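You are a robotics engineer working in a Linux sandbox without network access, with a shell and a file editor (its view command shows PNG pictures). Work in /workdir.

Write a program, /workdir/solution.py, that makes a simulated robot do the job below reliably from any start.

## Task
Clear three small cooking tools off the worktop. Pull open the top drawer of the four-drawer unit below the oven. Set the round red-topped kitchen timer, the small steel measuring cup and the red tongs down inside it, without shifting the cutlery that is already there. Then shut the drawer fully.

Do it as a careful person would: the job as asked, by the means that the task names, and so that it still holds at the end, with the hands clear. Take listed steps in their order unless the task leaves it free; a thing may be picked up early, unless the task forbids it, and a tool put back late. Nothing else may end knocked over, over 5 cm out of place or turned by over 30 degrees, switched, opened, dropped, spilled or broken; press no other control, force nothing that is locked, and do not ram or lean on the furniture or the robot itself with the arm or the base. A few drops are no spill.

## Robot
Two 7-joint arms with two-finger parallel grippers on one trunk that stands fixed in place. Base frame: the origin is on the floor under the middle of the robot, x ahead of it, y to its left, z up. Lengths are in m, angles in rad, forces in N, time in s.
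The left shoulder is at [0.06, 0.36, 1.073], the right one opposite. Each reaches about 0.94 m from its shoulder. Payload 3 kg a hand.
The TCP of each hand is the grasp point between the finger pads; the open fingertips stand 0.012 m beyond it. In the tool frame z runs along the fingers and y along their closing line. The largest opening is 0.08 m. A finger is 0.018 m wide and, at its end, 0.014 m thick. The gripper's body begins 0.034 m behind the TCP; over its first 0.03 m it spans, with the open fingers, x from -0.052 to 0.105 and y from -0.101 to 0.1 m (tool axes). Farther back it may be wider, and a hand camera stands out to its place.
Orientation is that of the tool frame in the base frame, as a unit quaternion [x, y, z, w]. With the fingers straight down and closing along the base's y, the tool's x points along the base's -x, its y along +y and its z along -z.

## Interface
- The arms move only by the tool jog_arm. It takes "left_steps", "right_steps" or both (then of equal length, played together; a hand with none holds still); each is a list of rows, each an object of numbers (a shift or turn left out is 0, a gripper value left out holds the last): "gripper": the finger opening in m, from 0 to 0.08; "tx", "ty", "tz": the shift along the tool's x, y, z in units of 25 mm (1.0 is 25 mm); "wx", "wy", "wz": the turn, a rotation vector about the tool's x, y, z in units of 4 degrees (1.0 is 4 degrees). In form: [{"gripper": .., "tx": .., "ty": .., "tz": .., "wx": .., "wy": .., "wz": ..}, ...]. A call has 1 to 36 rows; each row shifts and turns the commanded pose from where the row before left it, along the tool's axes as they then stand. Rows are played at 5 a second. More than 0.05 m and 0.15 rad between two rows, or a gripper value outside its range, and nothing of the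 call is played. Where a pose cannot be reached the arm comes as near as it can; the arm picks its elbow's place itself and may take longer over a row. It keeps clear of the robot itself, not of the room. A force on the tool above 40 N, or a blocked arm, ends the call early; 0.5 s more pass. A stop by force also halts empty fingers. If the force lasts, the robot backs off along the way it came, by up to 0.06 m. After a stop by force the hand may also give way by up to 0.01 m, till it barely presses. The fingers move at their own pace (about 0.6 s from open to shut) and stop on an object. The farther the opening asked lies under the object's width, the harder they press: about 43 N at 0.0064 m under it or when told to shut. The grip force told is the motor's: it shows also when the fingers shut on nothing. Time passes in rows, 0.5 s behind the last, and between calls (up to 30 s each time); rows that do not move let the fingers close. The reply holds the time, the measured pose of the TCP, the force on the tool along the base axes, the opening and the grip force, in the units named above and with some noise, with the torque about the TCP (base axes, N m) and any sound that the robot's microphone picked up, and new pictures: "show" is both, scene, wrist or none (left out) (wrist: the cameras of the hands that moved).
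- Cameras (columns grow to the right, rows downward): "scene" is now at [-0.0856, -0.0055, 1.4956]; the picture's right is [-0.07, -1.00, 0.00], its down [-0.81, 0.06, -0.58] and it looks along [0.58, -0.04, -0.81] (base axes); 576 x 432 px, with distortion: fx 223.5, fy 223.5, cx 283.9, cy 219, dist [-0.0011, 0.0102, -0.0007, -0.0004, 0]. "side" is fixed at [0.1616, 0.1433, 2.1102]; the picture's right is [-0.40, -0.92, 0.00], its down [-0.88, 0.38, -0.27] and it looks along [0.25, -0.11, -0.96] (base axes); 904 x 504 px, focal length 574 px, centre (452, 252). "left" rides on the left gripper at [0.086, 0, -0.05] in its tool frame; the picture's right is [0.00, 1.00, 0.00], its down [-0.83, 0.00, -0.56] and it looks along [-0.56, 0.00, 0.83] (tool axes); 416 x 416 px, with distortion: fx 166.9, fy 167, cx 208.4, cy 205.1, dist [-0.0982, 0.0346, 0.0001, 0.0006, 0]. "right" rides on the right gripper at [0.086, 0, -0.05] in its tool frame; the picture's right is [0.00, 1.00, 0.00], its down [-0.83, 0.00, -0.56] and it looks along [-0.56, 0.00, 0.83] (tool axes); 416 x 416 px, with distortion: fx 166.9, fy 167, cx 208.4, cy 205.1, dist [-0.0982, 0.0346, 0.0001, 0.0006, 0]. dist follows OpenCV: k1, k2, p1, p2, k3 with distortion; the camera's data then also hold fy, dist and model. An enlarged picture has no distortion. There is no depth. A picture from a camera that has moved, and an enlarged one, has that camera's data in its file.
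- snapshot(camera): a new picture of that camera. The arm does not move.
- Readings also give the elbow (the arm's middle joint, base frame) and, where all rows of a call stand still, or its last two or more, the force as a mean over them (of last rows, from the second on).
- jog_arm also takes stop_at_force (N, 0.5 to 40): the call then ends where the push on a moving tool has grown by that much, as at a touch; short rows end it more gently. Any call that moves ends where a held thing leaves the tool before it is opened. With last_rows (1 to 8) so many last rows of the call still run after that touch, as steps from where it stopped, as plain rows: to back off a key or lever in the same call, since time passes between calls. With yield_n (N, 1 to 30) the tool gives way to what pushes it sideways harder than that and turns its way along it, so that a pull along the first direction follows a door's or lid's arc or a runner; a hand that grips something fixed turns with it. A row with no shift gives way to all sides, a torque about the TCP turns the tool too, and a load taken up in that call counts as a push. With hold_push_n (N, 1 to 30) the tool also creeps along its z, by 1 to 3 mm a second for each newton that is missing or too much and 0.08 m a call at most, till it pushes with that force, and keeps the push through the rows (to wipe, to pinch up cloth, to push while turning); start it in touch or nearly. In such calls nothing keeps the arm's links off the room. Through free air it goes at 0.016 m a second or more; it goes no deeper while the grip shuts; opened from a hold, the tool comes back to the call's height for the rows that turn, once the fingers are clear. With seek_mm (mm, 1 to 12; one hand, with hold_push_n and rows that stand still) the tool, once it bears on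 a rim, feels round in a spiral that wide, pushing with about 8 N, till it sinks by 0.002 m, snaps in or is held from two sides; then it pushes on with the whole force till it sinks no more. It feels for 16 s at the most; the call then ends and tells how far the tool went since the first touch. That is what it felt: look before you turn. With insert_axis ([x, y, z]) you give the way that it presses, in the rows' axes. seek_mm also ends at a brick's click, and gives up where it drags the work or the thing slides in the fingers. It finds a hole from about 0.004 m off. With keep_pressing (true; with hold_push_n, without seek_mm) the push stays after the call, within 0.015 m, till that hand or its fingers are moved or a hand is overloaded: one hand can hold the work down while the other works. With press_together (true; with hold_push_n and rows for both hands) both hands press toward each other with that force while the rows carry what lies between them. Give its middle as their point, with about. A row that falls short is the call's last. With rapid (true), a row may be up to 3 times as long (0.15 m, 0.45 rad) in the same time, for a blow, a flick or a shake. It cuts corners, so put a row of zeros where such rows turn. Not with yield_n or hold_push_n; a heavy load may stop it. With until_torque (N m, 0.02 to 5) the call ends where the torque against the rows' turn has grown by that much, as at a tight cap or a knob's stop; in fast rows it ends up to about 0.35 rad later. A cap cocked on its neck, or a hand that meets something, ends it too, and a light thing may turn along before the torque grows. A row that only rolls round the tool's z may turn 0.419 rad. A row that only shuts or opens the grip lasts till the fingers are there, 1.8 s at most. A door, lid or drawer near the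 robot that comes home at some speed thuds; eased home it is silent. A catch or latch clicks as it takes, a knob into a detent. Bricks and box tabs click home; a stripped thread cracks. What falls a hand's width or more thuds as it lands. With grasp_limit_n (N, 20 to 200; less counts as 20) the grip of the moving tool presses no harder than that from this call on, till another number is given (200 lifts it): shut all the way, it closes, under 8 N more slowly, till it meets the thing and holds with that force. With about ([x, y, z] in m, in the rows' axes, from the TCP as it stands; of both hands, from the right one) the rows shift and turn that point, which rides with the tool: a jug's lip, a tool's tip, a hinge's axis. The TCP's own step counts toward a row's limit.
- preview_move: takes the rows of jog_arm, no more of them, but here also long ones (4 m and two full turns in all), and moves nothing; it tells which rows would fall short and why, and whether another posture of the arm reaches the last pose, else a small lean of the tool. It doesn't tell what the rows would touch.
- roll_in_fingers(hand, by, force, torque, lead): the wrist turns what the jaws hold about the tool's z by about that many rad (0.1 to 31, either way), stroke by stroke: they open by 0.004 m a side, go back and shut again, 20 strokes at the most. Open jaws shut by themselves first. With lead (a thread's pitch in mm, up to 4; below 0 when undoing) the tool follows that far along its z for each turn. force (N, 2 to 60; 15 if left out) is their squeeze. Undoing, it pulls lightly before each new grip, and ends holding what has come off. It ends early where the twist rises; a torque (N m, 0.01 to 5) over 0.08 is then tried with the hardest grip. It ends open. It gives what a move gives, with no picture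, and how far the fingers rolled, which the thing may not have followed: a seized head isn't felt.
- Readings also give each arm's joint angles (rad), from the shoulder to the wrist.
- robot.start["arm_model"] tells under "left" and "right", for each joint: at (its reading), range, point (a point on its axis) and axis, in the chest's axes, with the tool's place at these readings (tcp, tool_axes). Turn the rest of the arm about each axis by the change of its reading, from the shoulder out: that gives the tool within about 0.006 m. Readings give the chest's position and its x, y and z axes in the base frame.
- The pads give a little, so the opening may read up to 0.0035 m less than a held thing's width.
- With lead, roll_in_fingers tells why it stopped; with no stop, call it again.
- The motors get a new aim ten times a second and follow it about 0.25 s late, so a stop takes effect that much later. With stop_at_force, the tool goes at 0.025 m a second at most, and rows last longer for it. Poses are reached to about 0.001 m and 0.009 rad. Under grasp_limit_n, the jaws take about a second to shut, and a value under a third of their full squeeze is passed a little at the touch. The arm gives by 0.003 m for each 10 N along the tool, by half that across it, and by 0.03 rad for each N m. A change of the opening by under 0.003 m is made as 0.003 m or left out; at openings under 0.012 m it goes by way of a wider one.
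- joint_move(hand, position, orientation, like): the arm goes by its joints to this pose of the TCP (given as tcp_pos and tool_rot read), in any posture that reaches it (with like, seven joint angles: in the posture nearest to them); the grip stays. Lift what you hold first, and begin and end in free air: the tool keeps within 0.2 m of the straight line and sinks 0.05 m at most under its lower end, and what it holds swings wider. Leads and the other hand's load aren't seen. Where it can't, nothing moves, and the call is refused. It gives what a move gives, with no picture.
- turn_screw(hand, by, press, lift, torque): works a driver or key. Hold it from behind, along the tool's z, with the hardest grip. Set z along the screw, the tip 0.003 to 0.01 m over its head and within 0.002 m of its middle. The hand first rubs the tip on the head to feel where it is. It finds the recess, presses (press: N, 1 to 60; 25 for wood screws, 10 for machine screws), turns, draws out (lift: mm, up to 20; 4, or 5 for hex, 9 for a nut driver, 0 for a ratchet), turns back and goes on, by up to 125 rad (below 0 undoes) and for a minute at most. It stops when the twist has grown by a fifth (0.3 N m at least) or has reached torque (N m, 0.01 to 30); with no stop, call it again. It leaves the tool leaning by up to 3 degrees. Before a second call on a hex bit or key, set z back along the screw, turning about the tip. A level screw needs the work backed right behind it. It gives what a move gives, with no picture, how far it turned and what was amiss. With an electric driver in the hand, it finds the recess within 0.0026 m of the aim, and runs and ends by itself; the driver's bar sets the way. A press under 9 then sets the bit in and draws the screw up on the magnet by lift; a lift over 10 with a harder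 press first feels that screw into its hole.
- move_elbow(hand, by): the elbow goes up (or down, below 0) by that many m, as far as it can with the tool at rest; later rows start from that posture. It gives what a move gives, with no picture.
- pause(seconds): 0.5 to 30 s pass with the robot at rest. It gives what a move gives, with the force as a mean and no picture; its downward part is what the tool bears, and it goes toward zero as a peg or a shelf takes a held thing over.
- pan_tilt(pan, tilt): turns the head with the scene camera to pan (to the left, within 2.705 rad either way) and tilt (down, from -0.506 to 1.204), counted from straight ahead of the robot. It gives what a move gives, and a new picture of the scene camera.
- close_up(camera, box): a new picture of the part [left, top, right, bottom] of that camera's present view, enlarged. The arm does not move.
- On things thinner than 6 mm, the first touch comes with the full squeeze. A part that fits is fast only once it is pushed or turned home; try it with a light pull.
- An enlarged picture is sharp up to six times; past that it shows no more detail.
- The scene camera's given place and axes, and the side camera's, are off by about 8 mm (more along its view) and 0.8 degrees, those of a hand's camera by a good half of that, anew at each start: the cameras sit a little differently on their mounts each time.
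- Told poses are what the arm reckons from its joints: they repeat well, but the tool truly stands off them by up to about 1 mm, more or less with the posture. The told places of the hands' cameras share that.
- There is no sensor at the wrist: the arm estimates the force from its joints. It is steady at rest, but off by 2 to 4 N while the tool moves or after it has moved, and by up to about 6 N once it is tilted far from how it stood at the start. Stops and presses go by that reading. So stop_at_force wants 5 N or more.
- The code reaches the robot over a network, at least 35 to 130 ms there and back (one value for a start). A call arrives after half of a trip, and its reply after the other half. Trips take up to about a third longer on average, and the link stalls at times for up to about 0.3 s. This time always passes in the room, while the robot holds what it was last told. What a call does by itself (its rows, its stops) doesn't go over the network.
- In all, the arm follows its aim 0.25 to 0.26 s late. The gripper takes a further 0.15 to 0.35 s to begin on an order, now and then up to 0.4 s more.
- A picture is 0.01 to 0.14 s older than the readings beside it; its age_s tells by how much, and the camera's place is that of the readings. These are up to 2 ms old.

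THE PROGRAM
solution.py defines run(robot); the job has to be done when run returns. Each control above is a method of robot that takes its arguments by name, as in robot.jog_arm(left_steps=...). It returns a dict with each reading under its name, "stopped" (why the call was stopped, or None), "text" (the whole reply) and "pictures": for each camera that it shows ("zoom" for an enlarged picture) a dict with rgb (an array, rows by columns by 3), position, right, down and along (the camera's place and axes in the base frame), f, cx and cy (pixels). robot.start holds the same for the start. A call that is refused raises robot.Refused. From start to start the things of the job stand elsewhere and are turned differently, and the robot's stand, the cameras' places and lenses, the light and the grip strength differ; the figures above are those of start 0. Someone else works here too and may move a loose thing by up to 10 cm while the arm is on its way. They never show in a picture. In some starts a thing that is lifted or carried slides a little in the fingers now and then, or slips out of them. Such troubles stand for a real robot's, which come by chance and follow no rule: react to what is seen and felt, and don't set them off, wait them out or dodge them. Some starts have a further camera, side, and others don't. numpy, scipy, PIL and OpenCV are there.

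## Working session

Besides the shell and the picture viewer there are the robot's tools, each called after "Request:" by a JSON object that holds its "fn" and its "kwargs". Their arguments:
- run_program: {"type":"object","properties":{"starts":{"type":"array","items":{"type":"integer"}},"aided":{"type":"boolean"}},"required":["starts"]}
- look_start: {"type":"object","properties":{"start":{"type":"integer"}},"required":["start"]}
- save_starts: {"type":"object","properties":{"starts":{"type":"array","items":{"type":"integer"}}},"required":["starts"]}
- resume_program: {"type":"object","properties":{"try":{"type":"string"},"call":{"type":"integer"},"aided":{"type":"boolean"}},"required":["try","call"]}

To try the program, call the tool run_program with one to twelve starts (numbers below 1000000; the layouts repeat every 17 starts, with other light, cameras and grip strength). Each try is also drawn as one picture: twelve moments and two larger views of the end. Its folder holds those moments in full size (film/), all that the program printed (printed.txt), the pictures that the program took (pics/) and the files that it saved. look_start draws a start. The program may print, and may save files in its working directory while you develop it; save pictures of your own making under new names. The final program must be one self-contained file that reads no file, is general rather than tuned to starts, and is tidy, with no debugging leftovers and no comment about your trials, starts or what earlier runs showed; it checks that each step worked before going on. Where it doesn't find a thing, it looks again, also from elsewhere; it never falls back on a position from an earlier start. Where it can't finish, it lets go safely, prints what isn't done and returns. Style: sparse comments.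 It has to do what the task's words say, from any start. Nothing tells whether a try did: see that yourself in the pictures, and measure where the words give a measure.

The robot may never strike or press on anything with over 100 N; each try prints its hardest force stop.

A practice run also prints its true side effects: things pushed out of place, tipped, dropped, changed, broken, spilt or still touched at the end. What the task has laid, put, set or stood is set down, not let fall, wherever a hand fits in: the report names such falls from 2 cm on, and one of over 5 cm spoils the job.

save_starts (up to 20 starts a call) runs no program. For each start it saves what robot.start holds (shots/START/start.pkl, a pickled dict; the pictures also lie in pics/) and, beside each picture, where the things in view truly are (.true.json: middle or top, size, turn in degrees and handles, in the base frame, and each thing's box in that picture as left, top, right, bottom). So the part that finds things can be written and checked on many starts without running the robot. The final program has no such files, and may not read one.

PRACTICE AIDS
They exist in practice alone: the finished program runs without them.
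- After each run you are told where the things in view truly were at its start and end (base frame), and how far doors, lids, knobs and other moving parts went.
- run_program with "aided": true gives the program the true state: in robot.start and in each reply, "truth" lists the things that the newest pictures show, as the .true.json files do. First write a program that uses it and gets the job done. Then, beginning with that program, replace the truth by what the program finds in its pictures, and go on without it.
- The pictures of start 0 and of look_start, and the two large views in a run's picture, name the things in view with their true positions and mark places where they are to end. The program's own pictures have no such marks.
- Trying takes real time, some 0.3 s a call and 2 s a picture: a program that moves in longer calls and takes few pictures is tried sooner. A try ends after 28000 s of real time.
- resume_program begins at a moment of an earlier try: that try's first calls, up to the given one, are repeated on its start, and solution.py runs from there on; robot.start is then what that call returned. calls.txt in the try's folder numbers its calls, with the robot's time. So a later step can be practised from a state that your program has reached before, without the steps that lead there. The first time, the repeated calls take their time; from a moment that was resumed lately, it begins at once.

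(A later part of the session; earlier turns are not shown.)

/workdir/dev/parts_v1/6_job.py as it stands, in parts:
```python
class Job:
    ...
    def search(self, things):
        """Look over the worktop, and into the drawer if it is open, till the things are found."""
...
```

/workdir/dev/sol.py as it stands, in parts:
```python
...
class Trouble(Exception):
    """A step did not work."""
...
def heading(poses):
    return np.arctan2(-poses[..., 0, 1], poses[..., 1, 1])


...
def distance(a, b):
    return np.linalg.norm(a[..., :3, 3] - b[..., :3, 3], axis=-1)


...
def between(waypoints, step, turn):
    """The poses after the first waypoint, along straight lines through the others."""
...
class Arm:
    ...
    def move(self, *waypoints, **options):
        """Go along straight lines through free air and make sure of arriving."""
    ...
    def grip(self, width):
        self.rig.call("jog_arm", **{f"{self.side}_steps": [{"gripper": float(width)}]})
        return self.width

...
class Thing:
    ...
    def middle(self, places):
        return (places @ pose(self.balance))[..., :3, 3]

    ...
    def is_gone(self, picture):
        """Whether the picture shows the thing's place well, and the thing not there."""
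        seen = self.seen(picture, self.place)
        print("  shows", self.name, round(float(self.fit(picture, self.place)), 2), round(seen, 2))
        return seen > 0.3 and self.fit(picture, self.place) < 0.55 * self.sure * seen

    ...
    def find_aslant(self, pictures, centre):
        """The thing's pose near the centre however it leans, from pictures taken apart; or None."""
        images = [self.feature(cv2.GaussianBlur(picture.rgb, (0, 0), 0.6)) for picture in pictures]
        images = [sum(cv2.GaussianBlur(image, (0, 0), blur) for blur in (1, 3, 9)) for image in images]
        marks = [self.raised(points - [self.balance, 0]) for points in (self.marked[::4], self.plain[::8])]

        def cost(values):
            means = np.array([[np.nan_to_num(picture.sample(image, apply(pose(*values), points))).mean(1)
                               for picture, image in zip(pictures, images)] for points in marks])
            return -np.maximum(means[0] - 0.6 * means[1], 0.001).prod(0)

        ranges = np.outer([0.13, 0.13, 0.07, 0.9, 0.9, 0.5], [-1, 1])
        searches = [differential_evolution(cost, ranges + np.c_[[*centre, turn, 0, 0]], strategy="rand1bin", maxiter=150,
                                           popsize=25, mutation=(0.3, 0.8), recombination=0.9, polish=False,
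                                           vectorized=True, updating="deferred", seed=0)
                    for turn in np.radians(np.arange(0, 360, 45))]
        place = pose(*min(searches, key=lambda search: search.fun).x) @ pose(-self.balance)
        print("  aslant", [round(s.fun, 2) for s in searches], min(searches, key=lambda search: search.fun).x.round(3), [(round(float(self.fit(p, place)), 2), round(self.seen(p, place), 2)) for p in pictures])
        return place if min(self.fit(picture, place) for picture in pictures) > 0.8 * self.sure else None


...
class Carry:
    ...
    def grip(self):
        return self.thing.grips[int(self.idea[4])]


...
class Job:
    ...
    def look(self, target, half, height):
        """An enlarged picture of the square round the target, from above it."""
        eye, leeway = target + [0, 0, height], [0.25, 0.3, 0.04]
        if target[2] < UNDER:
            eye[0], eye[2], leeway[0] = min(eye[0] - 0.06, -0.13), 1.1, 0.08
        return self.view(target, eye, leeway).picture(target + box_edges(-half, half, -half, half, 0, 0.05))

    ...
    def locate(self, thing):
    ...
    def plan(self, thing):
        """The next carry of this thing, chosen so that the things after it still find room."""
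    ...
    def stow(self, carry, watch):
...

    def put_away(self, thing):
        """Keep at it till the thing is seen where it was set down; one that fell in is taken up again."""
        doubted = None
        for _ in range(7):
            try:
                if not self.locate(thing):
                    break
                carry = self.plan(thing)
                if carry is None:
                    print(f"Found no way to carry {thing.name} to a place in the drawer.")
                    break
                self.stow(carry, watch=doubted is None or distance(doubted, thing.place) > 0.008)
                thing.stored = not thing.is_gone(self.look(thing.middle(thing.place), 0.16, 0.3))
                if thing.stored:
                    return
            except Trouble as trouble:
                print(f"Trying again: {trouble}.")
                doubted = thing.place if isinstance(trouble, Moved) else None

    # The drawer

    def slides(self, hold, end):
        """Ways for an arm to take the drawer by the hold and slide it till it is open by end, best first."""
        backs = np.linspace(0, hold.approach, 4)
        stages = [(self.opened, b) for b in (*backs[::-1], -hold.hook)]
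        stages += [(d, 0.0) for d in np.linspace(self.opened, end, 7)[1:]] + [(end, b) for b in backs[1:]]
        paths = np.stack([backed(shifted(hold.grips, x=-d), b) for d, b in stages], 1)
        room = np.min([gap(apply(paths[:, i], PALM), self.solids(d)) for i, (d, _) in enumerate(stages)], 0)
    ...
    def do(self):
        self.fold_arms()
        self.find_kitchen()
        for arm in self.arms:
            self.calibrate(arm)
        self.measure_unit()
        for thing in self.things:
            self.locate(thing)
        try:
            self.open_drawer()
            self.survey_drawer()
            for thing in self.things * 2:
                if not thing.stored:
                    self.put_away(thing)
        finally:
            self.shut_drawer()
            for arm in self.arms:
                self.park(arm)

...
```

```bash
cd /workdir/dev; python3 - <<'EOF'
s=open('parts/6_job.py').read()
a=s.index('    def put_away(self');b=s.index('    # The drawer')
s=s[:a]+'''    def put_away(self, thing):
        """Keep at it till the thing is set down and seen in the drawer; one that fell in is taken up again."""
        doubted, set_down = None, False
        for _ in range(7):
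            try:
                if not self.locate(thing):
                    return False
                if set_down and thing.in_drawer:
                    return True
                carry, set_down = self.plan(thing), False
                if carry is None:
                    print(f"Found no way to carry {thing.name} to a place in the drawer.")
                    return False
                self.stow(carry, watch=doubted is None or distance(doubted, thing.place) > 0.008)
                set_down = True
                if not thing.is_gone(self.look(thing.middle(thing.place), 0.16, 0.3)):
                    return True
            except Trouble as trouble:
                print(f"Trying again: {trouble}.")
                doubted = thing.place if isinstance(trouble, Moved) else None
        return False

'''+s[b:]
s=s.replace('''                if not thing.stored:
                    self.put_away(thing)
''','''                thing.stored = thing.stored or self.put_away(thing)
''')
s=s.replace('''[round(s.fun, 2) for s''','''[round(float(s.fun), 2) for s''')
open('parts/6_job.py','w').write(s)
EOF
sed -i 's/\[round(s.fun, 2) for s/[round(float(s.fun), 2) for s/' parts/4_things.py; ./build.sh; cat > dbg_drop.py <<'EOF'
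"""Lets go of things on purpose over the drawer, to practise the recovery."""
import sys; sys.path.insert(0,'/workdir/dev')
import dbg, sol
from sol import *
WHICH=open('/workdir/dev/drop.txt').read().split()
def run(robot):
    bring=Job.bring; done=[]
    rng=np.random.default_rng(int(abs(robot.start['left_tcp_pos'][0])*1e6)+int(robot.start['pictures']['scene']['rgb'].sum())+len(WHICH))
    def new(self,carry):
        if any(w in carry.thing.name for w in WHICH) and carry.thing not in done:
            done.append(carry.thing); arm=carry.arm
            way=between([*carry.high,carry.low[0]],0.005,0.03)
            ks=np.flatnonzero((carry.thing.middle(way)[:,0]<-0.005)&(way[:,2,3]>0.82)); k=rng.choice(ks)
            arm.move(carry.high[0]@carry.grip['pose'],step=0.012)
            arm.move(*(way[:k+1][::-4][::-1]@carry.grip['pose']),step=0.03,turn=0.12)
            sol.print('  DROP',carry.thing.name,carry.thing.middle(way[k]),np.degrees(heading(way[k])))
            arm.grip(min(0.08,carry.grip['opening']+0.01))
            raise Trouble('dropped on purpose')
        return bring(self,carry)
    Job.bring=new
    try: dbg.run(robot)
    finally: Job.bring=bring
EOF
echo "timer cup tongs" > drop.txt
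```

```text
(no output)
```

Request:
{"fn": "run_program", "kwargs": {"starts": [1,3,5,8,10,12], "aided": true}}

```text
start 1: the program ran to its end; ended at 529 s after 281 calls; force stops 0; side effects: measuring cup was dropped, not set down; egg timer was dropped, not set down; kitchen timer was let fall 11 cm into its place; measuring cup was let fall 10 cm into its place; picture: runs/033_start1/film.png
truly, at the start (base frame, m): top drawer middle [1.044, 0.104, 0.779], slid to 0.0 (shut 0.0, open 0.475); kitchen timer middle [0.555, 0.383, 0.927], turned 74.0 degrees; measuring cup middle [0.459, 0.585, 0.936], turned 83.0 degrees; tongs middle [0.768, 0.179, 0.925], turned -115.0 degrees; dial middle [0.555, 0.383, 0.958], turned to 0.0 degrees (shut 0.0, open 355.0)
truly, at the end (base frame, m): top drawer middle [1.044, 0.104, 0.779], slid to 0.0001 (shut 0.0, open 0.475); kitchen timer middle [1.047, 0.264, 0.778], turned 74.0 degrees; measuring cup middle [1.028, 0.328, 0.786], turned -127.0 degrees; tongs middle [1.172, 0.242, 0.775], turned -73.0 degrees
truly, parts that move: top drawer slides from 0 (shut) to 475 (open) mm: 0 at the start, 0 to 464.6 on the way, 0.1 at the end; dial turns from 0 (shut) to 355 (open) degrees: 0 at the start, 0 to 0.3 on the way, 0.3 at the end; oven door turns from 0 (shut) to 88 (open) degrees: 0 at the start, 0 to 0 on the way, 0 at the end; second drawer slides from 0 (shut) to 475 (open) mm: 0 at the start, 0 to 0 on the way, 0 at the end; third drawer slides from 0 (shut) to 475 (open) mm: 0 at the start, 0 to 0 on the way, 0 at the end; right base cupboard door turns from 0 (shut) to 108 (open) degrees: 0 at the start, 0 to 0 on the way, 0 at the end
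Trying again: dropped on purpose.
Trying again: dropped on purpose.
Trying again: the measuring cup had been moved.
Found no way to carry the measuring cup to a place in the drawer.
Trying again: dropped on purpose.
Found no way to carry the measuring cup to a place in the drawer.
Not done: the measuring cup not set down in the drawer.

start 3: the program ran to its end; ended at 676 s after 389 calls; force stops 0; side effects: egg timer tipped; egg timer was dropped, not set down; kitchen timer was let fall 17 cm into its place; picture: runs/033_start3/film.png
truly, at the start (base frame, m): top drawer middle [0.862, -0.215, 0.779], slid to 0.0 (shut 0.0, open 0.475); kitchen timer middle [0.821, 0.142, 0.927], turned 93.0 degrees; measuring cup middle [0.784, 0.281, 0.936], turned -147.0 degrees; tongs middle [0.804, -0.01, 0.925], turned -9.0 degrees; pot holder middle [0.735, -0.335, 0.916]; dial middle [0.821, 0.142, 0.958], turned to 0.0 degrees (shut 0.0, open 355.0)
truly, at the end (base frame, m): top drawer middle [0.862, -0.215, 0.779], slid to -0.0 (shut 0.0, open 0.475); kitchen timer middle [0.921, -0.09, 0.791], turned 94.0 degrees; measuring cup middle [0.963, -0.12, 0.786], turned -173.0 degrees; tongs middle [0.884, -0.299, 0.789], turned -63.0 degrees
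truly, parts that move: top drawer slides from 0 (shut) to 475 (open) mm: 0 at the start, 0 to 462.5 on the way, -0 at the end; dial turns from 0 (shut) to 355 (open) degrees: 0 at the start, 0 to 3.2 on the way, 0 at the end; oven door turns from 0 (shut) to 88 (open) degrees: 0 at the start, 0 to 0 on the way, 0 at the end; second drawer slides from 0 (shut) to 475 (open) mm: 0 at the start, 0 to 0 on the way, 0 at the end; third drawer slides from 0 (shut) to 475 (open) mm: 0 at the start, 0 to 0 on the way, 0 at the end; oven temperature dial turns from 0 (shut) to 250 (open) degrees: 0 at the start, 0 to 0 on the way, 0 at the end; oven mode dial turns from 0 (shut) to 120 (open) degrees: 0 at the start, 0 to 0 on the way, 0 at the end
Trying again: dropped on purpose.
Could not see the timer anywhere.
Trying again: the left hand was stopped: stopped in row 3 (left hand): the held thing left the tool; the commanded pose is now the measured one.
Could not see the measuring cup anywhere.
Trying again: dropped on purpose.
Could not see the timer anywhere.
Found no way to carry the measuring cup to a place in the drawer.
Not done: the timer not set down in the drawer, the measuring cup not set down in the drawer.

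start 5: the program ran to its end; ended at 541 s after 293 calls; force stops 0; side effects: measuring cup was dropped, not set down; measuring cup was let fall 12 cm into its place; picture: runs/033_start5/film.png
truly, at the start (base frame, m): top drawer middle [0.973, 0.246, 0.779], slid to 0.0 (shut 0.0, open 0.475); kitchen timer middle [0.662, 0.363, 0.927], turned 15.0 degrees; measuring cup middle [0.502, 0.626, 0.936], turned -93.0 degrees; tongs middle [0.735, 0.46, 0.925], turned -45.0 degrees; dial middle [0.662, 0.363, 0.958], turned to 0.0 degrees (shut 0.0, open 355.0)
truly, at the end (base frame, m): top drawer middle [0.973, 0.246, 0.779], slid to 0.0 (shut 0.0, open 0.475); kitchen timer middle [1.024, 0.402, 0.778], turned 62.0 degrees; measuring cup middle [0.937, 0.413, 0.786], turned -115.0 degrees; tongs middle [1.129, 0.279, 0.775], turned -25.0 degrees
truly, parts that move: top drawer slides from 0 (shut) to 475 (open) mm: 0 at the start, 0 to 470.9 on the way, 0 at the end; dial turns from 0 (shut) to 355 (open) degrees: 0 at the start, 0 to 6.9 on the way, 1 at the end; oven door turns from 0 (shut) to 88 (open) degrees: 0 at the start, 0 to 0 on the way, 0 at the end; second drawer slides from 0 (shut) to 475 (open) mm: 0 at the start, 0 to 0 on the way, 0 at the end; third drawer slides from 0 (shut) to 475 (open) mm: 0 at the start, 0 to 0 on the way, 0 at the end
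Trying again: the left hand was stopped: stopped in row 6 (left hand): the held thing left the tool; the commanded pose is now the measured one.
Trying again: the left hand was stopped: stopped in row 7 (left hand): the held thing left the tool; the commanded pose is now the measured one.
Trying again: dropped on purpose.
Trying again: dropped on purpose.
All three are in the drawer and it is shut.

start 8: the program ran to its end; ended at 533 s after 268 calls; force stops 0; side effects: egg timer was dropped, not set down; measuring cup was dropped, not set down; tongs was dropped, not set down; kitchen timer was let fall 13 cm into its place; measuring cup was let fall 7 cm into its place; tongs was let fall 10 cm into its place; picture: runs/033_start8/film.png
truly, at the start (base frame, m): top drawer middle [0.903, 0.316, 0.779], slid to 0.0 (shut 0.0, open 0.475); kitchen timer middle [0.742, 0.49, 0.927], turned -38.0 degrees; measuring cup middle [0.372, 0.761, 0.936], turned -146.0 degrees; tongs middle [0.533, 0.6, 0.925], turned 51.0 degrees; pot holder middle [0.898, 0.141, 0.916]; dial middle [0.742, 0.49, 0.958], turned to 0.0 degrees (shut 0.0, open 355.0)
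truly, at the end (base frame, m): top drawer middle [0.903, 0.316, 0.779], slid to -0.0 (shut 0.0, open 0.475); kitchen timer middle [0.945, 0.466, 0.778], turned -135.0 degrees; measuring cup middle [0.881, 0.496, 0.779], turned -125.0 degrees; tongs middle [1.05, 0.351, 0.775], turned -25.0 degrees
truly, parts that move: top drawer slides from 0 (shut) to 475 (open) mm: 0 at the start, 0 to 468.3 on the way, -0 at the end; dial turns from 0 (shut) to 355 (open) degrees: 0 at the start, 0 to 0.2 on the way, 0.2 at the end; oven door turns from 0 (shut) to 88 (open) degrees: 0 at the start, 0 to 0 on the way, 0 at the end; oven rack slides from 0 (shut) to 160 (open) mm: 0 at the start, 0 to 0 on the way, 0 at the end; second drawer slides from 0 (shut) to 475 (open) mm: 0 at the start, 0 to 0 on the way, 0 at the end; third drawer slides from 0 (shut) to 475 (open) mm: 0 at the start, 0 to 0 on the way, 0 at the end; oven mode dial turns from 0 (shut) to 120 (open) degrees: 0 at the start, 0 to 0 on the way, 0 at the end; oven temperature dial turns from 0 (shut) to 250 (open) degrees: 0 at the start, 0 to 0 on the way, 0 at the end
Trying again: dropped on purpose.
Trying again: dropped on purpose.
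Found no way to carry the measuring cup to a place in the drawer.
Trying again: dropped on purpose.
Found no way to carry the measuring cup to a place in the drawer.
Not done: the measuring cup not set down in the drawer.

start 10: the program ran to its end; ended at 719 s after 373 calls; force stops 0; side effects: tongs was dropped, not set down; measuring cup was dropped, not set down; measuring cup was let fall 20 cm into its place; tongs was let fall 15 cm into its place; picture: runs/033_start10/film.png
truly, at the start (base frame, m): top drawer middle [0.832, 0.175, 0.779], slid to 0.0 (shut 0.0, open 0.475); kitchen timer middle [0.558, 0.39, 0.927], turned 143.0 degrees; measuring cup middle [0.459, 0.514, 0.936], turned 123.0 degrees; tongs middle [0.639, 0.313, 0.925], turned 53.0 degrees; dial middle [0.558, 0.39, 0.958], turned to 0.0 degrees (shut 0.0, open 355.0); pot holder middle [0.827, 0.0, 0.916]; wooden spatula middle [0.707, 0.552, 0.916], turned 39.0 degrees; oven door middle [0.941, 0.415, 1.099], turned to 0.0 degrees (shut 0.0, open 88.0)
truly, at the end (base frame, m): top drawer middle [0.832, 0.175, 0.779], slid to 0.0 (shut 0.0, open 0.475); kitchen timer middle [0.896, 0.295, 0.778], turned -132.0 degrees; measuring cup middle [0.809, 0.34, 0.786], turned -124.0 degrees; tongs middle [0.9, 0.182, 0.797], turned -14.0 degrees
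truly, parts that move: top drawer slides from 0 (shut) to 475 (open) mm: 0 at the start, 0 to 435.5 on the way, 0 at the end; dial turns from 0 (shut) to 355 (open) degrees: 0 at the start, 0 to 3.2 on the way, 1 at the end; oven door turns from 0 (shut) to 88 (open) degrees: 0 at the start, 0 to 0 on the way, 0 at the end; oven mode dial turns from 0 (shut) to 120 (open) degrees: 0 at the start, 0 to 0 on the way, 0 at the end; oven temperature dial turns from 0 (shut) to 250 (open) degrees: 0 at the start, 0 to 0 on the way, 0 at the end; oven timer dial turns from 0 (shut) to 270 (open) degrees: 0 at the start, 0 to 0 on the way, 0 at the end; oven rack slides from 0 (shut) to 160 (open) mm: 0 at the start, 0 to 0 on the way, 0 at the end; second drawer slides from 0 (shut) to 475 (open) mm: 0 at the start, 0 to 0 on the way, 0 at the end
Trying again: the timer had been moved.
Trying again: the right hand was stopped: stopped in row 8 (right hand): the held thing left the tool; the commanded pose is now the measured one.
Trying again: dropped on purpose.
Trying again: dropped on purpose.
Could not see the tongs anywhere.
Could not see the tongs anywhere.
Not done: the tongs not set down in the drawer.

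start 12: the program ran to its end; ended at 584 s after 298 calls; force stops 0; side effects: measuring cup was dropped, not set down; tongs was dropped, not set down; egg timer was dropped, not set down; kitchen timer was let fall 15 cm into its place; measuring cup was let fall 15 cm into its place; tongs was let fall 15 cm into its place; picture: runs/033_start12/film.png
truly, at the start (base frame, m): top drawer middle [0.938, 0.281, 0.779], slid to 0.0 (shut 0.0, open 0.475); kitchen timer middle [0.536, 0.409, 0.927], turned 6.0 degrees; measuring cup middle [0.406, 0.689, 0.936], turned -155.0 degrees; tongs middle [0.745, 0.453, 0.925], turned 45.0 degrees; dial middle [0.536, 0.409, 0.958], turned to 0.0 degrees (shut 0.0, open 355.0)
truly, at the end (base frame, m): top drawer middle [0.938, 0.281, 0.779], slid to -0.0 (shut 0.0, open 0.475); kitchen timer middle [0.916, 0.485, 0.778], turned 2.0 degrees; measuring cup middle [0.928, 0.398, 0.781], turned -135.0 degrees; tongs middle [1.013, 0.32, 0.795], turned -23.0 degrees
truly, parts that move: top drawer slides from 0 (shut) to 475 (open) mm: 0 at the start, 0 to 469.7 on the way, -0 at the end; dial turns from 0 (shut) to 355 (open) degrees: 0 at the start, 0 to 0.1 on the way, 0.1 at the end; oven door turns from 0 (shut) to 88 (open) degrees: 0 at the start, 0 to 0 on the way, 0 at the end; oven mode dial turns from 0 (shut) to 120 (open) degrees: 0 at the start, 0 to 0 on the way, 0 at the end; oven temperature dial turns from 0 (shut) to 250 (open) degrees: 0 at the start, 0 to 0 on the way, 0 at the end; oven timer dial turns from 0 (shut) to 270 (open) degrees: 0 at the start, 0 to 0 on the way, 0 at the end; second drawer slides from 0 (shut) to 475 (open) mm: 0 at the start, 0 to 0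 on the way, 0 at the end; third drawer slides from 0 (shut) to 475 (open) mm: 0 at the start, 0 to 0 on the way, 0 at the end
Trying again: dropped on purpose.
Trying again: dropped on purpose.
Could not see the measuring cup anywhere.
Trying again: dropped on purpose.
Found no way to carry the tongs to a place in the drawer.
Could not see the measuring cup anywhere.
Found no way to carry the tongs to a place in the drawer.
Not done: the measuring cup not set down in the drawer, the tongs not set down in the drawer.
```

```bash
cd /workdir; for n in 1 3 5; do echo == $n; awk '/DROP|left the tool/{p=1} p' runs/033_start$n/log.txt | grep -vE "shows|FORCE|SOUND|find the (tongs|timer|measuring cup) .* -?0\.[012][0-9]? |STOP" | sed 's/np.float64//g' | cut -c1-170; done
```

```text
== 1
222.9 #100   DROP the timer [-0.107  0.111  0.881] -0.30734965837251776
225.7 #102   down 0.1209 0.0
230.8 #105 Trying again: dropped on purpose.
234.2 #108   TRUE kitchen timer [0.36  0.109 0.778] yaw 29 tilt 0
234.2 #109   find the timer [-0.106  0.111  0.76 ] 0.98 1.0
234.2 #109   plan [128, 75, 134] ['l0.02', 'l0.43', 'r0.33'] 0.0
234.2 #109   grip the timer left [0.    0.    0.035] rise 15 to [0.361 0.114 0.76 ] 0 lift -0.118 in 0.003
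260.3 #124   down -0.0003 0.0612
272.6 #134   find the measuring cup [0.141 0.73  0.91 ] 0.75 1.0
272.6 #134   plan [12, 60] ['l0.43', 'r0.30'] 0.0
272.6 #134   grip the measuring cup left [0.072 0.    0.05 ] rise 0 to [0.378 0.198 0.76 ] -176 lift 0.055 in 0.0
298.3 #148   DROP the measuring cup [-0.109  0.197  0.867] -176.09297879756988
300.8 #150   down 0.1069 0.0
306.0 #153 Trying again: dropped on purpose.
308.7 #156   TRUE measuring cup [0.337 0.193 0.786] yaw -175 tilt 0
308.7 #157   find the measuring cup [-0.086  0.196  0.76 ] 0.48 1.0
308.7 #157   plan [74, 75] ['l0.32', 'r0.30'] 0.0
308.7 #157   grip the measuring cup left [0.11 0.   0.05] rise 0 to [0.369 0.2   0.76 ] -141 lift -0.112 in 0.012
328.8 #167   TRUE measuring cup [0.39  0.169 0.786] yaw -173 tilt 0
334.6 #170 Trying again: the measuring cup had been moved.
338.0 #174   find the measuring cup [-0.036  0.177  0.76 ] 0.47 1.0
340.0 #177   find the measuring cup [-0.034  0.177  0.76 ] 0.48 1.0
340.0 #177 Found no way to carry the measuring cup to a place in the drawer.
342.6 #180   find the tongs [0.222 0.306 0.91 ] 0.95 0.96
342.6 #180   plan [66] ['r0.34'] 0.0
342.6 #180   grip the tongs right [ 0.237 -0.031  0.027] rise 0 to [0.491 0.108 0.76 ] -124 lift 0.035 in 0.052
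367.2 #196   DROP the tongs [-0.025  0.075  0.945] -130.2159928532693
369.4 #198   down 0.1842 0.0
374.0 #201 Trying again: dropped on purpose.
382.1 #206   TRUE tongs [0.438 0.117 0.815] yaw -98 tilt 17
392.4 #214   aslant [-0.65, -1.05, -1.06, -0.68, -1.17, -3.06, -3.07, -3.04] [-0.041  0.125  0.799  4.576  0.297  0.123] [(0.98, (1.0)), (0.98, (1.0))]
392.4 #214   plan [28] ['r0.62'] 0.0
392.4 #214   grip the tongs right [ 0.237 -0.031  0.027] rise 15 to [0.483 0.128 0.76 ] -119 lift 0.035 in 0.091
433.9 #234   down -0.0028 0.0046
451.6 #243   TRUE tongs [0.433 0.007 0.775] yaw -118 tilt 0
455.5 #248   find the measuring cup [-0.033  0.179  0.76 ] 0.46 1.0
455.5 #248 Found no way to carry the measuring cup to a place in the drawer.
487.2 #259   slid right 0.172 0.0179
517.0 #274   slid right 0.0023 0.0117
529.3 #281 Not done: the measuring cup not set down in the drawer.
529.3 #281   frame error [ 1.628 -1.769] 0.20
529.3 #281   cpu 128
== 3
192.2 #93   DROP the timer [-0.007  0.128  0.965] -15.451592084265698
194.7 #95   down 0.2052 0.0
199.5 #98 Trying again: dropped on purpose.
206.8 #103   TRUE kitchen timer [0.305 0.115 0.793] yaw 96 tilt 94
206.8 #103   CUTLERY MOVED ('fork', -2) [-0.007 -0.003  0.035]
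206.8 #103   CUTLERY MOVED ('fork', -1) [-0.003  0.001  0.   ]
214.9 #114   find the timer [-0.023  0.247  0.91 ] 0.33 1.0
255.9 #143   find the timer [ 0.186 -0.005  0.91 ] 0.56 1.0
259.2 #146 Could not see the timer anywhere.
261.9 #149   find the measuring cup [0.203 0.521 0.91 ] 0.65 1.0
261.9 #149   plan [136, 150] ['l0.05', 'r0.03'] 0.0
261.9 #149   grip the measuring cup left [0.072 0.    0.05 ] rise 0 to [0.375 0.185 0.76 ] -140 lift 0.055 in 0.0
285.1 #163   down 0.0556 0.0
289.8 #166 Trying again: the left hand was stopped: stopped in row 3 (left hand): the held thing left the tool; the commanded pose is now the measured one.
292.8 #169   TRUE measuring cup [0.13  0.464 0.936] yaw -150 tilt 0
292.8 #170   find the measuring cup [0.168 0.487 0.91 ] 0.7 1.0
292.8 #170   plan [150, 150] ['l0.06', 'r0.03'] 0.0
292.8 #170   grip the measuring cup left [0.072 0.    0.05 ] rise 0 to [0.371 0.094 0.76 ] 180 lift 0.055 in 0.0
331.9 #192   down 0.0237 0.0177
338.4 #197   TRUE kitchen timer [0.304 0.125 0.791] yaw 94 tilt 90
338.4 #197   TRUE measuring cup [0.346 0.095 0.786] yaw -173 tilt 0
338.4 #197   CUTLERY MOVED ('fork', -1) [0.    0.003 0.   ]
338.4 #197   CUTLERY MOVED ('fork', -2) [-0.018 -0.002 -0.035]
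339.6 #201   find the measuring cup [-0.075  0.102  0.76 ] 0.38 1.0
342.4 #204   find the measuring cup [-0.066  0.276  0.91 ] 0.31 0.93
367.1 #222   find the measuring cup [-0.074  0.099  0.76 ] 0.33 1.0
374.7 #227   find the measuring cup [-0.076  0.102  0.76 ] 0.37 1.0
382.5 #233   find the measuring cup [-0.063  0.694  0.91 ] 0.32 0.99
401.2 #245   find the measuring cup [-0.269  0.589  0.91 ] 0.35 1.0
401.2 #245 Could not see the measuring cup anywhere.
405.7 #248   find the tongs [0.055 0.211 0.91 ] 1.0 1.0
405.7 #248   plan [99] ['r0.03'] 0.0
405.7 #248   grip the tongs right [0.09  0.    0.018] rise 0 to [0.314 0.039 0.76 ] -68 lift 0.035 in 0.0
438.9 #267   DROP the tongs [-0.101 -0.081  0.882] -68.2624757864608
441.6 #269   down 0.122 0.0
447.0 #272 Trying again: dropped on purpose.
458.4 #278   TRUE tongs [ 0.283 -0.119  0.783] yaw -80 tilt 170
458.4 #278   CUTLERY MOVED ('teaspoon', -4) [-0.001 -0.011  0.009]
458.4 #278   CUTLERY MOVED ('spoon', -7) [-0.004 -0.002  0.   ]
467.2 #285   aslant [-0.32, -0.56, -0.56, -0.64, -0.44, -1.87, -2.89, -2.9] [-0.169 -0.111  0.764  4.893 -0.035 -0.164] [(0.96, (1.0)), (0.97, (1.0))]
467.2 #285   plan [25] ['r1.68'] 0.0
467.2 #285   grip the tongs right [0.237 0.031 0.027] rise -15 to [0.216 0.043 0.771] -62 lift -0.106 in 0.061
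511.2 #302   down 0.0041 0.0044
519.6 #307   TRUE tongs [ 0.268 -0.083  0.79 ] yaw -63 tilt 168
519.6 #307   CUTLERY MOVED ('teaspoon', -4) [-0.002  0.    -0.009]
544.8 #330   find the timer [ 0.168 -0.043  0.91 ] 0.41 1.0
572.6 #351   find the timer [ 0.087 -0.007  0.91 ] 0.62 1.0
575.5 #354   find the timer [ 0.156 -0.052  0.91 ] 0.52 0.99
580.1 #358 Could not see the timer anywhere.
583.2 #361   find the measuring cup [-0.073  0.103  0.76 ] 0.46 1.0
583.2 #361 Found no way to carry the measuring cup to a place in the drawer.
636.4 #369   slid left 0.1719 0.018
664.8 #383   slid left 0.0006 0.0116
676.1 #389 Not done: the timer not set down in the drawer, the measuring cup not set down in the drawer.
676.1 #389   frame error [-0.243 -1.169] 0.01
676.1 #389   cpu 220
== 5
206.5 #101   down 0.0399 0.0
211.4 #104 Trying again: the left hand was stopped: stopped in row 6 (left hand): the held thing left the tool; the commanded pose is now the measured one.
213.7 #106   TRUE kitchen timer [0.1   0.215 0.927] yaw -8 tilt 0
213.7 #107   find the timer [0.099 0.214 0.91 ] 0.97 1.0
213.7 #107   plan [135, 75, 75] ['l0.04', 'l0.06', 'l0.04'] 0.0
213.7 #107   grip the timer left [0.    0.    0.032] rise 0 to [0.386 0.098 0.76 ] 104 lift 0.035 in 0.0
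241.1 #123   down 0.0426 0.0
246.6 #126 Trying again: the left hand was stopped: stopped in row 7 (left hand): the held thing left the tool; the commanded pose is now the measured one.
248.6 #128   TRUE kitchen timer [0.089 0.204 0.927] yaw 15 tilt 0
248.6 #129   find the timer [0.093 0.207 0.91 ] 0.96 1.0
248.6 #129   plan [150, 75, 75] ['l0.05', 'l0.00', 'l0.01'] 0.0
248.6 #129   grip the timer left [0.    0.    0.032] rise 0 to [0.391 0.073 0.76 ] 1 lift 0.035 in 0.0
282.4 #146   down 0.0009 0.0615
288.6 #150   TRUE kitchen timer [0.392 0.072 0.778] yaw 16 tilt 0
292.6 #155   find the measuring cup [0.212 0.631 0.91 ] 0.68 1.0
292.6 #155   plan [67, 20] ['l0.04', 'l0.01'] 0.0
292.6 #155   grip the measuring cup left [0.072 0.    0.05 ] rise 0 to [0.379 0.194 0.76 ] -135 lift 0.055 in 0.0
320.3 #170   DROP the measuring cup [-0.104  0.179  0.926] -134.66531955901488
323.1 #172   down 0.1671 0.0
328.0 #175 Trying again: dropped on purpose.
331.2 #178   TRUE measuring cup [0.334 0.129 0.786] yaw -146 tilt 0
331.2 #178   CUTLERY MOVED ('fork', -1) [-0.013  0.001  0.   ]
331.2 #179   find the measuring cup [-0.101  0.155  0.76 ] 0.49 1.0
331.2 #179   plan [109, 38] ['l0.27', 'l0.01'] 0.0
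331.2 #179   grip the measuring cup left [0.014 0.034 0.043] rise 0 to [0.38  0.162 0.76 ] 162 lift -0.112 in 0.015
358.4 #195   down 0.0046 0.0047
366.0 #200   TRUE measuring cup [0.338 0.144 0.786] yaw -160 tilt 0
369.2 #204   find the tongs [0.212 0.452 0.91 ] 1.0 1.0
369.2 #204   plan [57] ['l0.01'] 0.0
369.2 #204   grip the tongs left [0.09  0.    0.018] rise 0 to [0.324 0.051 0.76 ] -72 lift 0.035 in 0.0
392.8 #219   DROP the tongs [-0.077 -0.035  0.945] -73.22204042468613
395.7 #221   down 0.1856 0.0
400.6 #224 Trying again: dropped on purpose.
405.7 #228   TRUE tongs [ 0.349 -0.011  0.778] yaw -56 tilt 1
405.7 #228   CUTLERY MOVED ('teaspoon', -3) [-0.004  0.     0.   ]
405.7 #228   CUTLERY MOVED ('fork', -2) [-0.009 -0.001  0.   ]
407.8 #232   aslant [-1.01, -0.29, -0.45, -0.45, -0.45, -0.2, -2.75, -2.75] [-0.138 -0.017  0.761  5.315  0.011 -0.051] [(0.99, (1.0)), (1.0, (1.0))]
407.8 #232   plan [37] ['r0.22'] 0.0
407.8 #232   grip the tongs right [ 0.155 -0.022  0.02 ] rise 0 to [0.32  0.036 0.76 ] -70 lift -0.106 in 0.083
449.1 #252   down 0.0005 0.0037
465.3 #261   TRUE tongs [ 0.378 -0.087  0.775] yaw -70 tilt 0
465.3 #261   CUTLERY MOVED ('teaspoon', -3) [-0.004 -0.002  0.001]
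493.6 #271   slid right 0.172 0.018
528.6 #286   slid left -0.0029 0.0118
541.3 #293 All three are in the drawer and it is shut.
541.3 #293   frame error [-3.064 -1.245] -0.13
541.3 #293   cpu 126
```

```bash
cd /workdir; for n in 8 10 12; do echo == $n; awk '/DROP|left the tool/{p=1} p' runs/033_start$n/log.txt | grep -vE "shows|FORCE|SOUND|find the (tongs|timer|measuring cup) .* -?0\.[012][0-9]? |STOP" | sed 's/np.float64//g' | cut -c1-190; done
```

```text
== 8
206.2 #101   DROP the timer [-0.015  0.039  0.945] 0.024974084169943515
209.1 #103   down 0.1849 0.0
214.0 #106 Trying again: dropped on purpose.
216.0 #108   TRUE kitchen timer [0.221 0.064 0.778] yaw -138 tilt 0
216.0 #108   CUTLERY MOVED ('fork', -2) [-0.004  0.006  0.   ]
216.0 #108   CUTLERY MOVED ('teaspoon', -3) [-0.035 -0.002  0.001]
216.0 #109   find the timer [-0.243  0.062  0.76 ] 0.38 0.38
218.5 #112   find the timer [0.162 0.015 0.91 ] 0.36 0.98
221.7 #115   find the timer [0.11  0.456 0.91 ] 0.31 1.0
229.0 #122   find the timer [-0.135  0.053  0.91 ] 0.46 1.0
232.6 #125   find the timer [-0.248  0.063  0.76 ] 0.96 1.0
234.6 #128   find the timer [-0.249  0.063  0.76 ] 0.97 1.0
234.6 #128   plan [122, 75, 75] ['r0.42', 'l0.05', 'l0.07'] 0.0
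234.6 #128   grip the timer right [0.   0.   0.04] rise 42 to [0.381 0.074 0.76 ] -43 lift -0.118 in 0.162
270.4 #145   down 0.0001 0.0614
283.4 #152   TRUE kitchen timer [0.381 0.076 0.778] yaw -180 tilt 0
289.0 #157   find the measuring cup [0.226 0.683 0.91 ] 0.76 1.0
289.0 #157   plan [68, 52] ['l0.09', 'l0.06'] 0.0
289.0 #157   grip the measuring cup left [0.11 0.   0.05] rise 0 to [0.414 0.154 0.76 ] -168 lift 0.055 in 0.0
317.5 #171   DROP the measuring cup [-0.074  0.15   0.823] -168.40387938173578
320.4 #173   down 0.0635 0.0
326.7 #176 Trying again: dropped on purpose.
330.7 #179   TRUE measuring cup [0.356 0.143 0.779] yaw -170 tilt 28
330.7 #179   CUTLERY MOVED ('fork', -2) [-0.003 -0.001  0.   ]
330.7 #180   find the measuring cup [-0.084  0.145  0.76 ] 0.41 1.0
330.7 #180 Found no way to carry the measuring cup to a place in the drawer.
346.3 #183   find the tongs [0.054 0.429 0.91 ] 1.0 1.0
346.3 #183   plan [75] ['l0.05'] 0.0
346.3 #183   grip the tongs left [0.12  0.    0.018] rise 0 to [0.312 0.051 0.76 ] -71 lift 0.035 in 0.0
367.6 #196   DROP the tongs [-0.114 -0.072  0.857] -70.9953420570502
370.5 #198   down 0.0972 0.0
376.4 #201 Trying again: dropped on purpose.
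379.2 #204   TRUE tongs [ 0.367 -0.07   0.775] yaw -71 tilt 0
384.8 #210   aslant [-0.33, -0.37, -0.41, -0.41, -0.39, -0.56, -2.22, -2.22] [-0.116 -0.069  0.752  5.043 -0.05   0.062] [(0.98, (1.0)), (1.0, (1.0))]
384.8 #210   plan [70] ['l0.23'] 0.0
384.8 #210   grip the tongs left [ 0.125 -0.019  0.02 ] rise 0 to [0.315 0.045 0.76 ] -71 lift -0.106 in 0.011
422.4 #229   down -0.0016 0.0038
431.1 #234   TRUE tongs [ 0.373 -0.079  0.775] yaw -70 tilt 0
434.1 #238   find the measuring cup [-0.079  0.143  0.76 ] 0.41 1.0
434.1 #238 Found no way to carry the measuring cup to a place in the drawer.
490.6 #247   slid left 0.1734 0.018
519.1 #260   slid left -0.0006 0.0118
532.5 #268 Not done: the measuring cup not set down in the drawer.
532.5 #268   frame error [-1.269  1.214] 0.12
532.5 #268   cpu 157
== 10
245.2 #121   down 0.0544 0.0
250.5 #124 Trying again: the right hand was stopped: stopped in row 8 (right hand): the held thing left the tool; the commanded pose is now the measured one.
260.3 #130   TRUE kitchen timer [0.1   0.256 0.927] yaw 111 tilt 0
260.3 #131   find the timer [0.099 0.261 0.91 ] 0.95 1.0
260.3 #131   plan [123, 75, 141] ['l0.38', 'l0.06', 'l1.00'] 0.33
260.3 #131   grip the timer left [0.    0.    0.035] rise -15 to [0.375 0.044 0.76 ] 72 lift 0.055 in 0.007
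295.4 #147   down 0.0006 0.0614
301.5 #151   TRUE kitchen timer [0.373 0.04  0.778] yaw -176 tilt 0
306.0 #156   find the measuring cup [0.21  0.466 0.91 ] 0.68 1.0
306.0 #156   plan [72, 6] ['l0.09', 'l0.95'] 0.0
306.0 #156   grip the measuring cup left [0.072 0.    0.05 ] rise 0 to [0.407 0.129 0.76 ] 175 lift 0.055 in 0.021
331.8 #172   DROP the measuring cup [-0.062  0.133  0.965] 172.3901309713476
334.3 #174   down 0.2053 0.0
338.9 #177 Trying again: dropped on purpose.
342.5 #180   TRUE measuring cup [0.315 0.14  0.786] yaw -199 tilt 0
342.5 #180   CUTLERY MOVED ('fork', -1) [-0.006  0.     0.   ]
342.5 #181   plan [120, 14] ['l0.15', 'l0.81'] 0.0
342.5 #181   grip the measuring cup left [0.072 0.    0.05 ] rise 15 to [0.387 0.143 0.76 ] -170 lift -0.112 in 0.034
368.6 #195   down -0.0008 0.0177
375.8 #200   TRUE measuring cup [0.344 0.132 0.786] yaw -169 tilt 0
378.7 #204   find the tongs [0.074 0.203 0.91 ] 0.99 1.0
378.7 #204   plan [28] ['l0.58'] 0.0
378.7 #204   grip the tongs left [ 0.125 -0.019  0.02 ] rise 0 to [0.311 0.054 0.76 ] -75 lift 0.035 in 0.005
402.6 #220   DROP the tongs [-0.065 -0.027  0.945] -68.30331248040366
405.0 #222   down 0.1852 0.0
409.5 #225 Trying again: dropped on purpose.
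413.5 #228   TRUE tongs [ 0.298 -0.043  0.797] yaw -59 tilt 90
413.5 #228   CUTLERY MOVED ('teaspoon', -4) [-0.014 -0.004  0.   ]
413.5 #228   CUTLERY MOVED ('teaspoon', -3) [-0.042 -0.011  0.   ]
416.2 #232   aslant [-0.36, -0.19, -0.19, -0.22, -0.24, -0.24, -0.43, -0.44] [-0.167 -0.005  0.756  5.073 -0.836  0.485] [(0.16, (1.0)), (0.4, (1.0))]
427.4 #235   find the tongs [-0.197  0.073  0.76 ] 0.37 1.0
431.7 #238   find the tongs [-0.086  0.128  0.91 ] 0.5 0.78
449.4 #247   find the tongs [-0.071  0.013  0.91 ] 0.31 1.0
455.4 #250   find the tongs [-0.21   0.071  0.76 ] 0.36 0.98
464.7 #257   aslant [-0.18, -0.22, -0.26, -0.26, -0.13, -0.19, -0.21, -0.21] [-0.197  0.088  0.776  1.795 -0.899 -0.445] [(0.22, (1.0)), (0.14, (1.0))]
491.9 #270   aslant [-0.96, -0.69, -0.76, -0.74, -0.7, -1.01, -1.02, -1.02] [-0.155 -0.051  0.801  5.03  -0.616 -0.5  ] [(0.29, (1.0)), (0.13, (1.0))]
517.2 #282   find the tongs [-0.045  0.132  0.91 ] 0.31 0.76
522.5 #285 Could not see the tongs anywhere.
534.1 #293   aslant [-0.2, -0.18, -0.21, -0.23, -0.21, -0.14, -0.23, -0.24] [-0.155 -0.044  0.79   5.122  0.551 -0.105] [(0.34, (1.0)), (0.32, (1.0))]
545.4 #296   find the tongs [-0.201  0.076  0.76 ] 0.38 1.0
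567.9 #308   find the tongs [-0.009 -0.079  0.91 ] 0.34 0.89
573.8 #311   find the tongs [-0.191  0.044  0.76 ] 0.41 1.0
581.3 #317   aslant [-0.16, -0.12, -0.14, -0.25, -0.08, -0.11, -0.14, -0.16] [-0.097 -0.01   0.882  1.587 -0.826  0.389] [(0.49, (1.0)), (0.13, (1.0))]
596.0 #320   find the tongs [-0.185  0.046  0.76 ] 0.4 1.0
607.8 #329   aslant [-0.29, -0.16, -0.28, -0.28, -0.26, -0.43, -0.42, -0.41] [-0.194  0.006  0.82   4.715 -0.886  0.293] [(0.28, (1.0)), (0.52, (1.0))]
654.5 #348 Could not see the tongs anywhere.
679.5 #355   slid left 0.1709 0.018
706.8 #367   slid left 0.0018 0.0118
718.6 #373 Not done: the tongs not set down in the drawer.
718.6 #373   frame error [-1.165 -4.526] -0.29
718.6 #373   cpu 272
== 12
212.6 #102   DROP the timer [-0.089  0.158  0.921] 0.23480277434898444
215.2 #104   down 0.1596 0.0
220.2 #107 Trying again: dropped on purpose.
223.4 #110   TRUE kitchen timer [0.376 0.157 0.778] yaw -38 tilt 0
223.4 #111   find the timer [-0.094  0.161  0.76 ] 0.98 1.0
223.4 #111   plan [122, 75, 75] ['r0.24', 'l0.01', 'l0.05'] 0.0
223.4 #111   grip the timer right [0.    0.    0.038] rise 30 to [0.375 0.163 0.76 ] -4 lift -0.118 in 0.003
255.3 #128   down 0.0006 0.0611
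267.6 #134   TRUE kitchen timer [0.374 0.161 0.778] yaw -43 tilt 0
272.9 #139   find the measuring cup [0.198 0.652 0.91 ] 0.77 1.0
272.9 #139   plan [69, 75] ['l0.05', 'l0.05'] 0.0
272.9 #139   grip the measuring cup left [0.072 0.    0.05 ] rise 0 to [0.417 0.062 0.76 ] 170 lift 0.055 in 0.002
299.0 #153   DROP the measuring cup [-0.071  0.066  0.906] 170.0436775769741
301.8 #155   down 0.1445 0.0
306.6 #158 Trying again: dropped on purpose.
310.1 #161   TRUE measuring cup [0.334 0.076 0.786] yaw -178 tilt 0
321.0 #171   find the measuring cup [-0.037  0.586  0.91 ] 0.34 1.0
326.8 #175   find the measuring cup [-0.152  0.206  0.91 ] 0.39 0.99
332.3 #179   find the measuring cup [-0.088  0.076  0.76 ] 0.3 1.0
344.0 #187   find the measuring cup [-0.071  0.809  0.91 ] 0.33 1.0
355.0 #195 Could not see the measuring cup anywhere.
360.4 #199   find the tongs [0.105 0.246 0.91 ] 0.97 1.0
360.4 #199   plan [42] ['l0.05'] 0.0
360.4 #199   grip the tongs left [0.09  0.    0.018] rise 0 to [0.314 0.024 0.76 ] -69 lift 0.035 in 0.0
377.5 #212   DROP the tongs [-0.05  -0.011  0.945] -60.276443833702395
380.5 #214   down 0.1862 0.0
385.1 #217 Trying again: dropped on purpose.
392.9 #222   TRUE measuring cup [0.321 0.091 0.781] yaw -179 tilt 23
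392.9 #222   TRUE tongs [ 0.326 -0.025  0.796] yaw -68 tilt 171
399.0 #228   aslant [-0.37, -0.43, -0.56, -0.56, -0.38, -0.43, -2.07, -2.07] [-0.132 -0.007  0.765  5.096  0.07  -0.01 ] [(0.86, (1.0)), (0.98, (1.0))]
399.0 #228 Found no way to carry the tongs to a place in the drawer.
428.5 #231   find the measuring cup [-0.114  0.091  0.76 ] 0.3 1.0
443.1 #240   find the measuring cup [-0.001  0.475  0.91 ] 0.32 1.0
472.0 #257   find the measuring cup [-0.034  0.772  0.91 ] 0.37 1.0
478.8 #261   find the measuring cup [0.007 0.496 0.91 ] 0.3 1.0
486.5 #265 Could not see the measuring cup anywhere.
496.4 #273   aslant [-0.42, -0.41, -0.37, -0.37, -0.35, -0.43, -1.92, -1.92] [-0.132 -0.012  0.782  5.097  0.158  0.056] [(0.92, (1.0)), (0.96, (1.0))]
496.4 #273 Found no way to carry the tongs to a place in the drawer.
546.1 #280   slid left 0.173 0.0179
573.6 #292   slid left -0.0031 0.0117
584.3 #298 Not done: the measuring cup not set down in the drawer, the tongs not set down in the drawer.
584.3 #298   frame error [-3.463 -1.756] -0.01
584.3 #298   cpu 197
```

```bash
cd /workdir; python3 - <<'EOF'
import glob,re,numpy as np
F={};S={}
for f in glob.glob('runs/02[0-5]_start*/log.txt')+glob.glob('runs/03[23]_start*/log.txt'):
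    L=open(f).read().split('\n'); T={}
    for i,l in enumerate(L):
        m=re.search(r'TRUE (kitchen timer|measuring cup|tongs) \[(.*?)\]',l)
        if m: T[m[1].split()[-1]]=np.array(m[2].split(),float)
        m=re.search(r'find the (timer|measuring cup|tongs) \[(.*?)\] (\S+) (\S+)',l)
        if m:
            k=m[1].split()[-1]; p=np.array(m[2].split(),float)
            if k in T and p[2]>0.9:
                d=np.linalg.norm(p[:2]-T[k][:2]); ok=T[k][2]>0.9 and abs(d-{'timer':0,'cup':0.0435,'tongs':0.137}[k])<0.025
                if float(m[4])>0.75: F.setdefault((k,ok),[]).append((round(float(m[3])/((1+float(m[4]))/2),2),f.split('/')[1][:12]))
        m=re.search(r'shows the (timer|measuring cup|tongs) (\S+) (\S+)',l)
        if m and float(m[3])>0.3: S.setdefault(m[1],[]).append(round(float(m[2])/float(m[3]),2))
for k,v in sorted(F.items()): print(k,len(v),sorted(v,reverse=not k[1])[:7])
for k,v in S.items(): print(k,len(v),sorted(v)[:40])
EOF
```

```text
('cup', np.False_) 89 [(0.39, '033_start12'), (0.38, '032_start0'), (0.37, '033_start12'), (0.37, '023_start58'), (0.36, '032_start8'), (0.36, '022_start34'), (0.36, '020_start39')]
('cup', np.True_) 165 [(0.3, '032_start5'), (0.3, '033_start5'), (0.42, '020_start38'), (0.47, '023_start55'), (0.48, '022_start41'), (0.49, '032_start0'), (0.51, '020_start41')]
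('timer', np.False_) 20 [(0.62, '033_start3'), (0.56, '033_start3'), (0.52, '033_start3'), (0.46, '033_start8'), (0.43, '033_start3'), (0.41, '033_start3'), (0.36, '033_start8')]
('timer', np.True_) 160 [(0.84, '023_start55'), (0.89, '022_start49'), (0.89, '024_start69'), (0.9, '023_start52'), (0.9, '023_start53'), (0.9, '023_start53'), (0.9, '023_start53')]
('tongs', np.False_) 20 [(0.56, '033_start10'), (0.36, '033_start10'), (0.35, '033_start10'), (0.33, '022_start50'), (0.31, '033_start10'), (0.29, '033_start10'), (0.27, '022_start50')]
('tongs', np.True_) 159 [(0.31, '020_start38'), (0.33, '020_start46'), (0.33, '022_start50'), (0.34, '020_start46'), (0.34, '022_start50'), (0.45, '022_start50'), (0.53, '020_start46')]
measuring cup 300 [0.03, 0.04, 0.04, 0.05, 0.07, 0.07, 0.13, 0.17, 0.3, 0.32, 0.32, 0.35, 0.36, 0.37, 0.37, 0.38, 0.38, 0.38, 0.39, 0.39, 0.4, 0.4, 0.4, 0.41, 0.41, 0.41, 0.41, 0.42, 0.42, 0.42, 0.42, 0.42, 0.43, 0.43, 0.43, 0.43, 0.43, 0.44, 0.44, 0.44]
tongs 402 [0.0, 0.0, 0.02, 0.1, 0.31, 0.34, 0.35, 0.37, 0.38, 0.39, 0.4, 0.41, 0.41, 0.42, 0.44, 0.44, 0.45, 0.47, 0.48, 0.49, 0.49, 0.5, 0.51, 0.53, 0.53, 0.54, 0.54, 0.55, 0.55, 0.57, 0.58, 0.6, 0.61, 0.62, 0.62, 0.62, 0.64, 0.67, 0.67, 0.69]
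timer 333 [0.0, 0.0, 0.0, 0.0, 0.0, 0.54, 0.58, 0.6, 0.64, 0.64, 0.65, 0.65, 0.65, 0.65, 0.67, 0.69, 0.69, 0.72, 0.73, 0.73, 0.75, 0.76, 0.78, 0.78, 0.78, 0.78, 0.79, 0.79, 0.8, 0.8, 0.81, 0.81, 0.82, 0.82, 0.82, 0.83, 0.83, 0.83, 0.83, 0.84]
```

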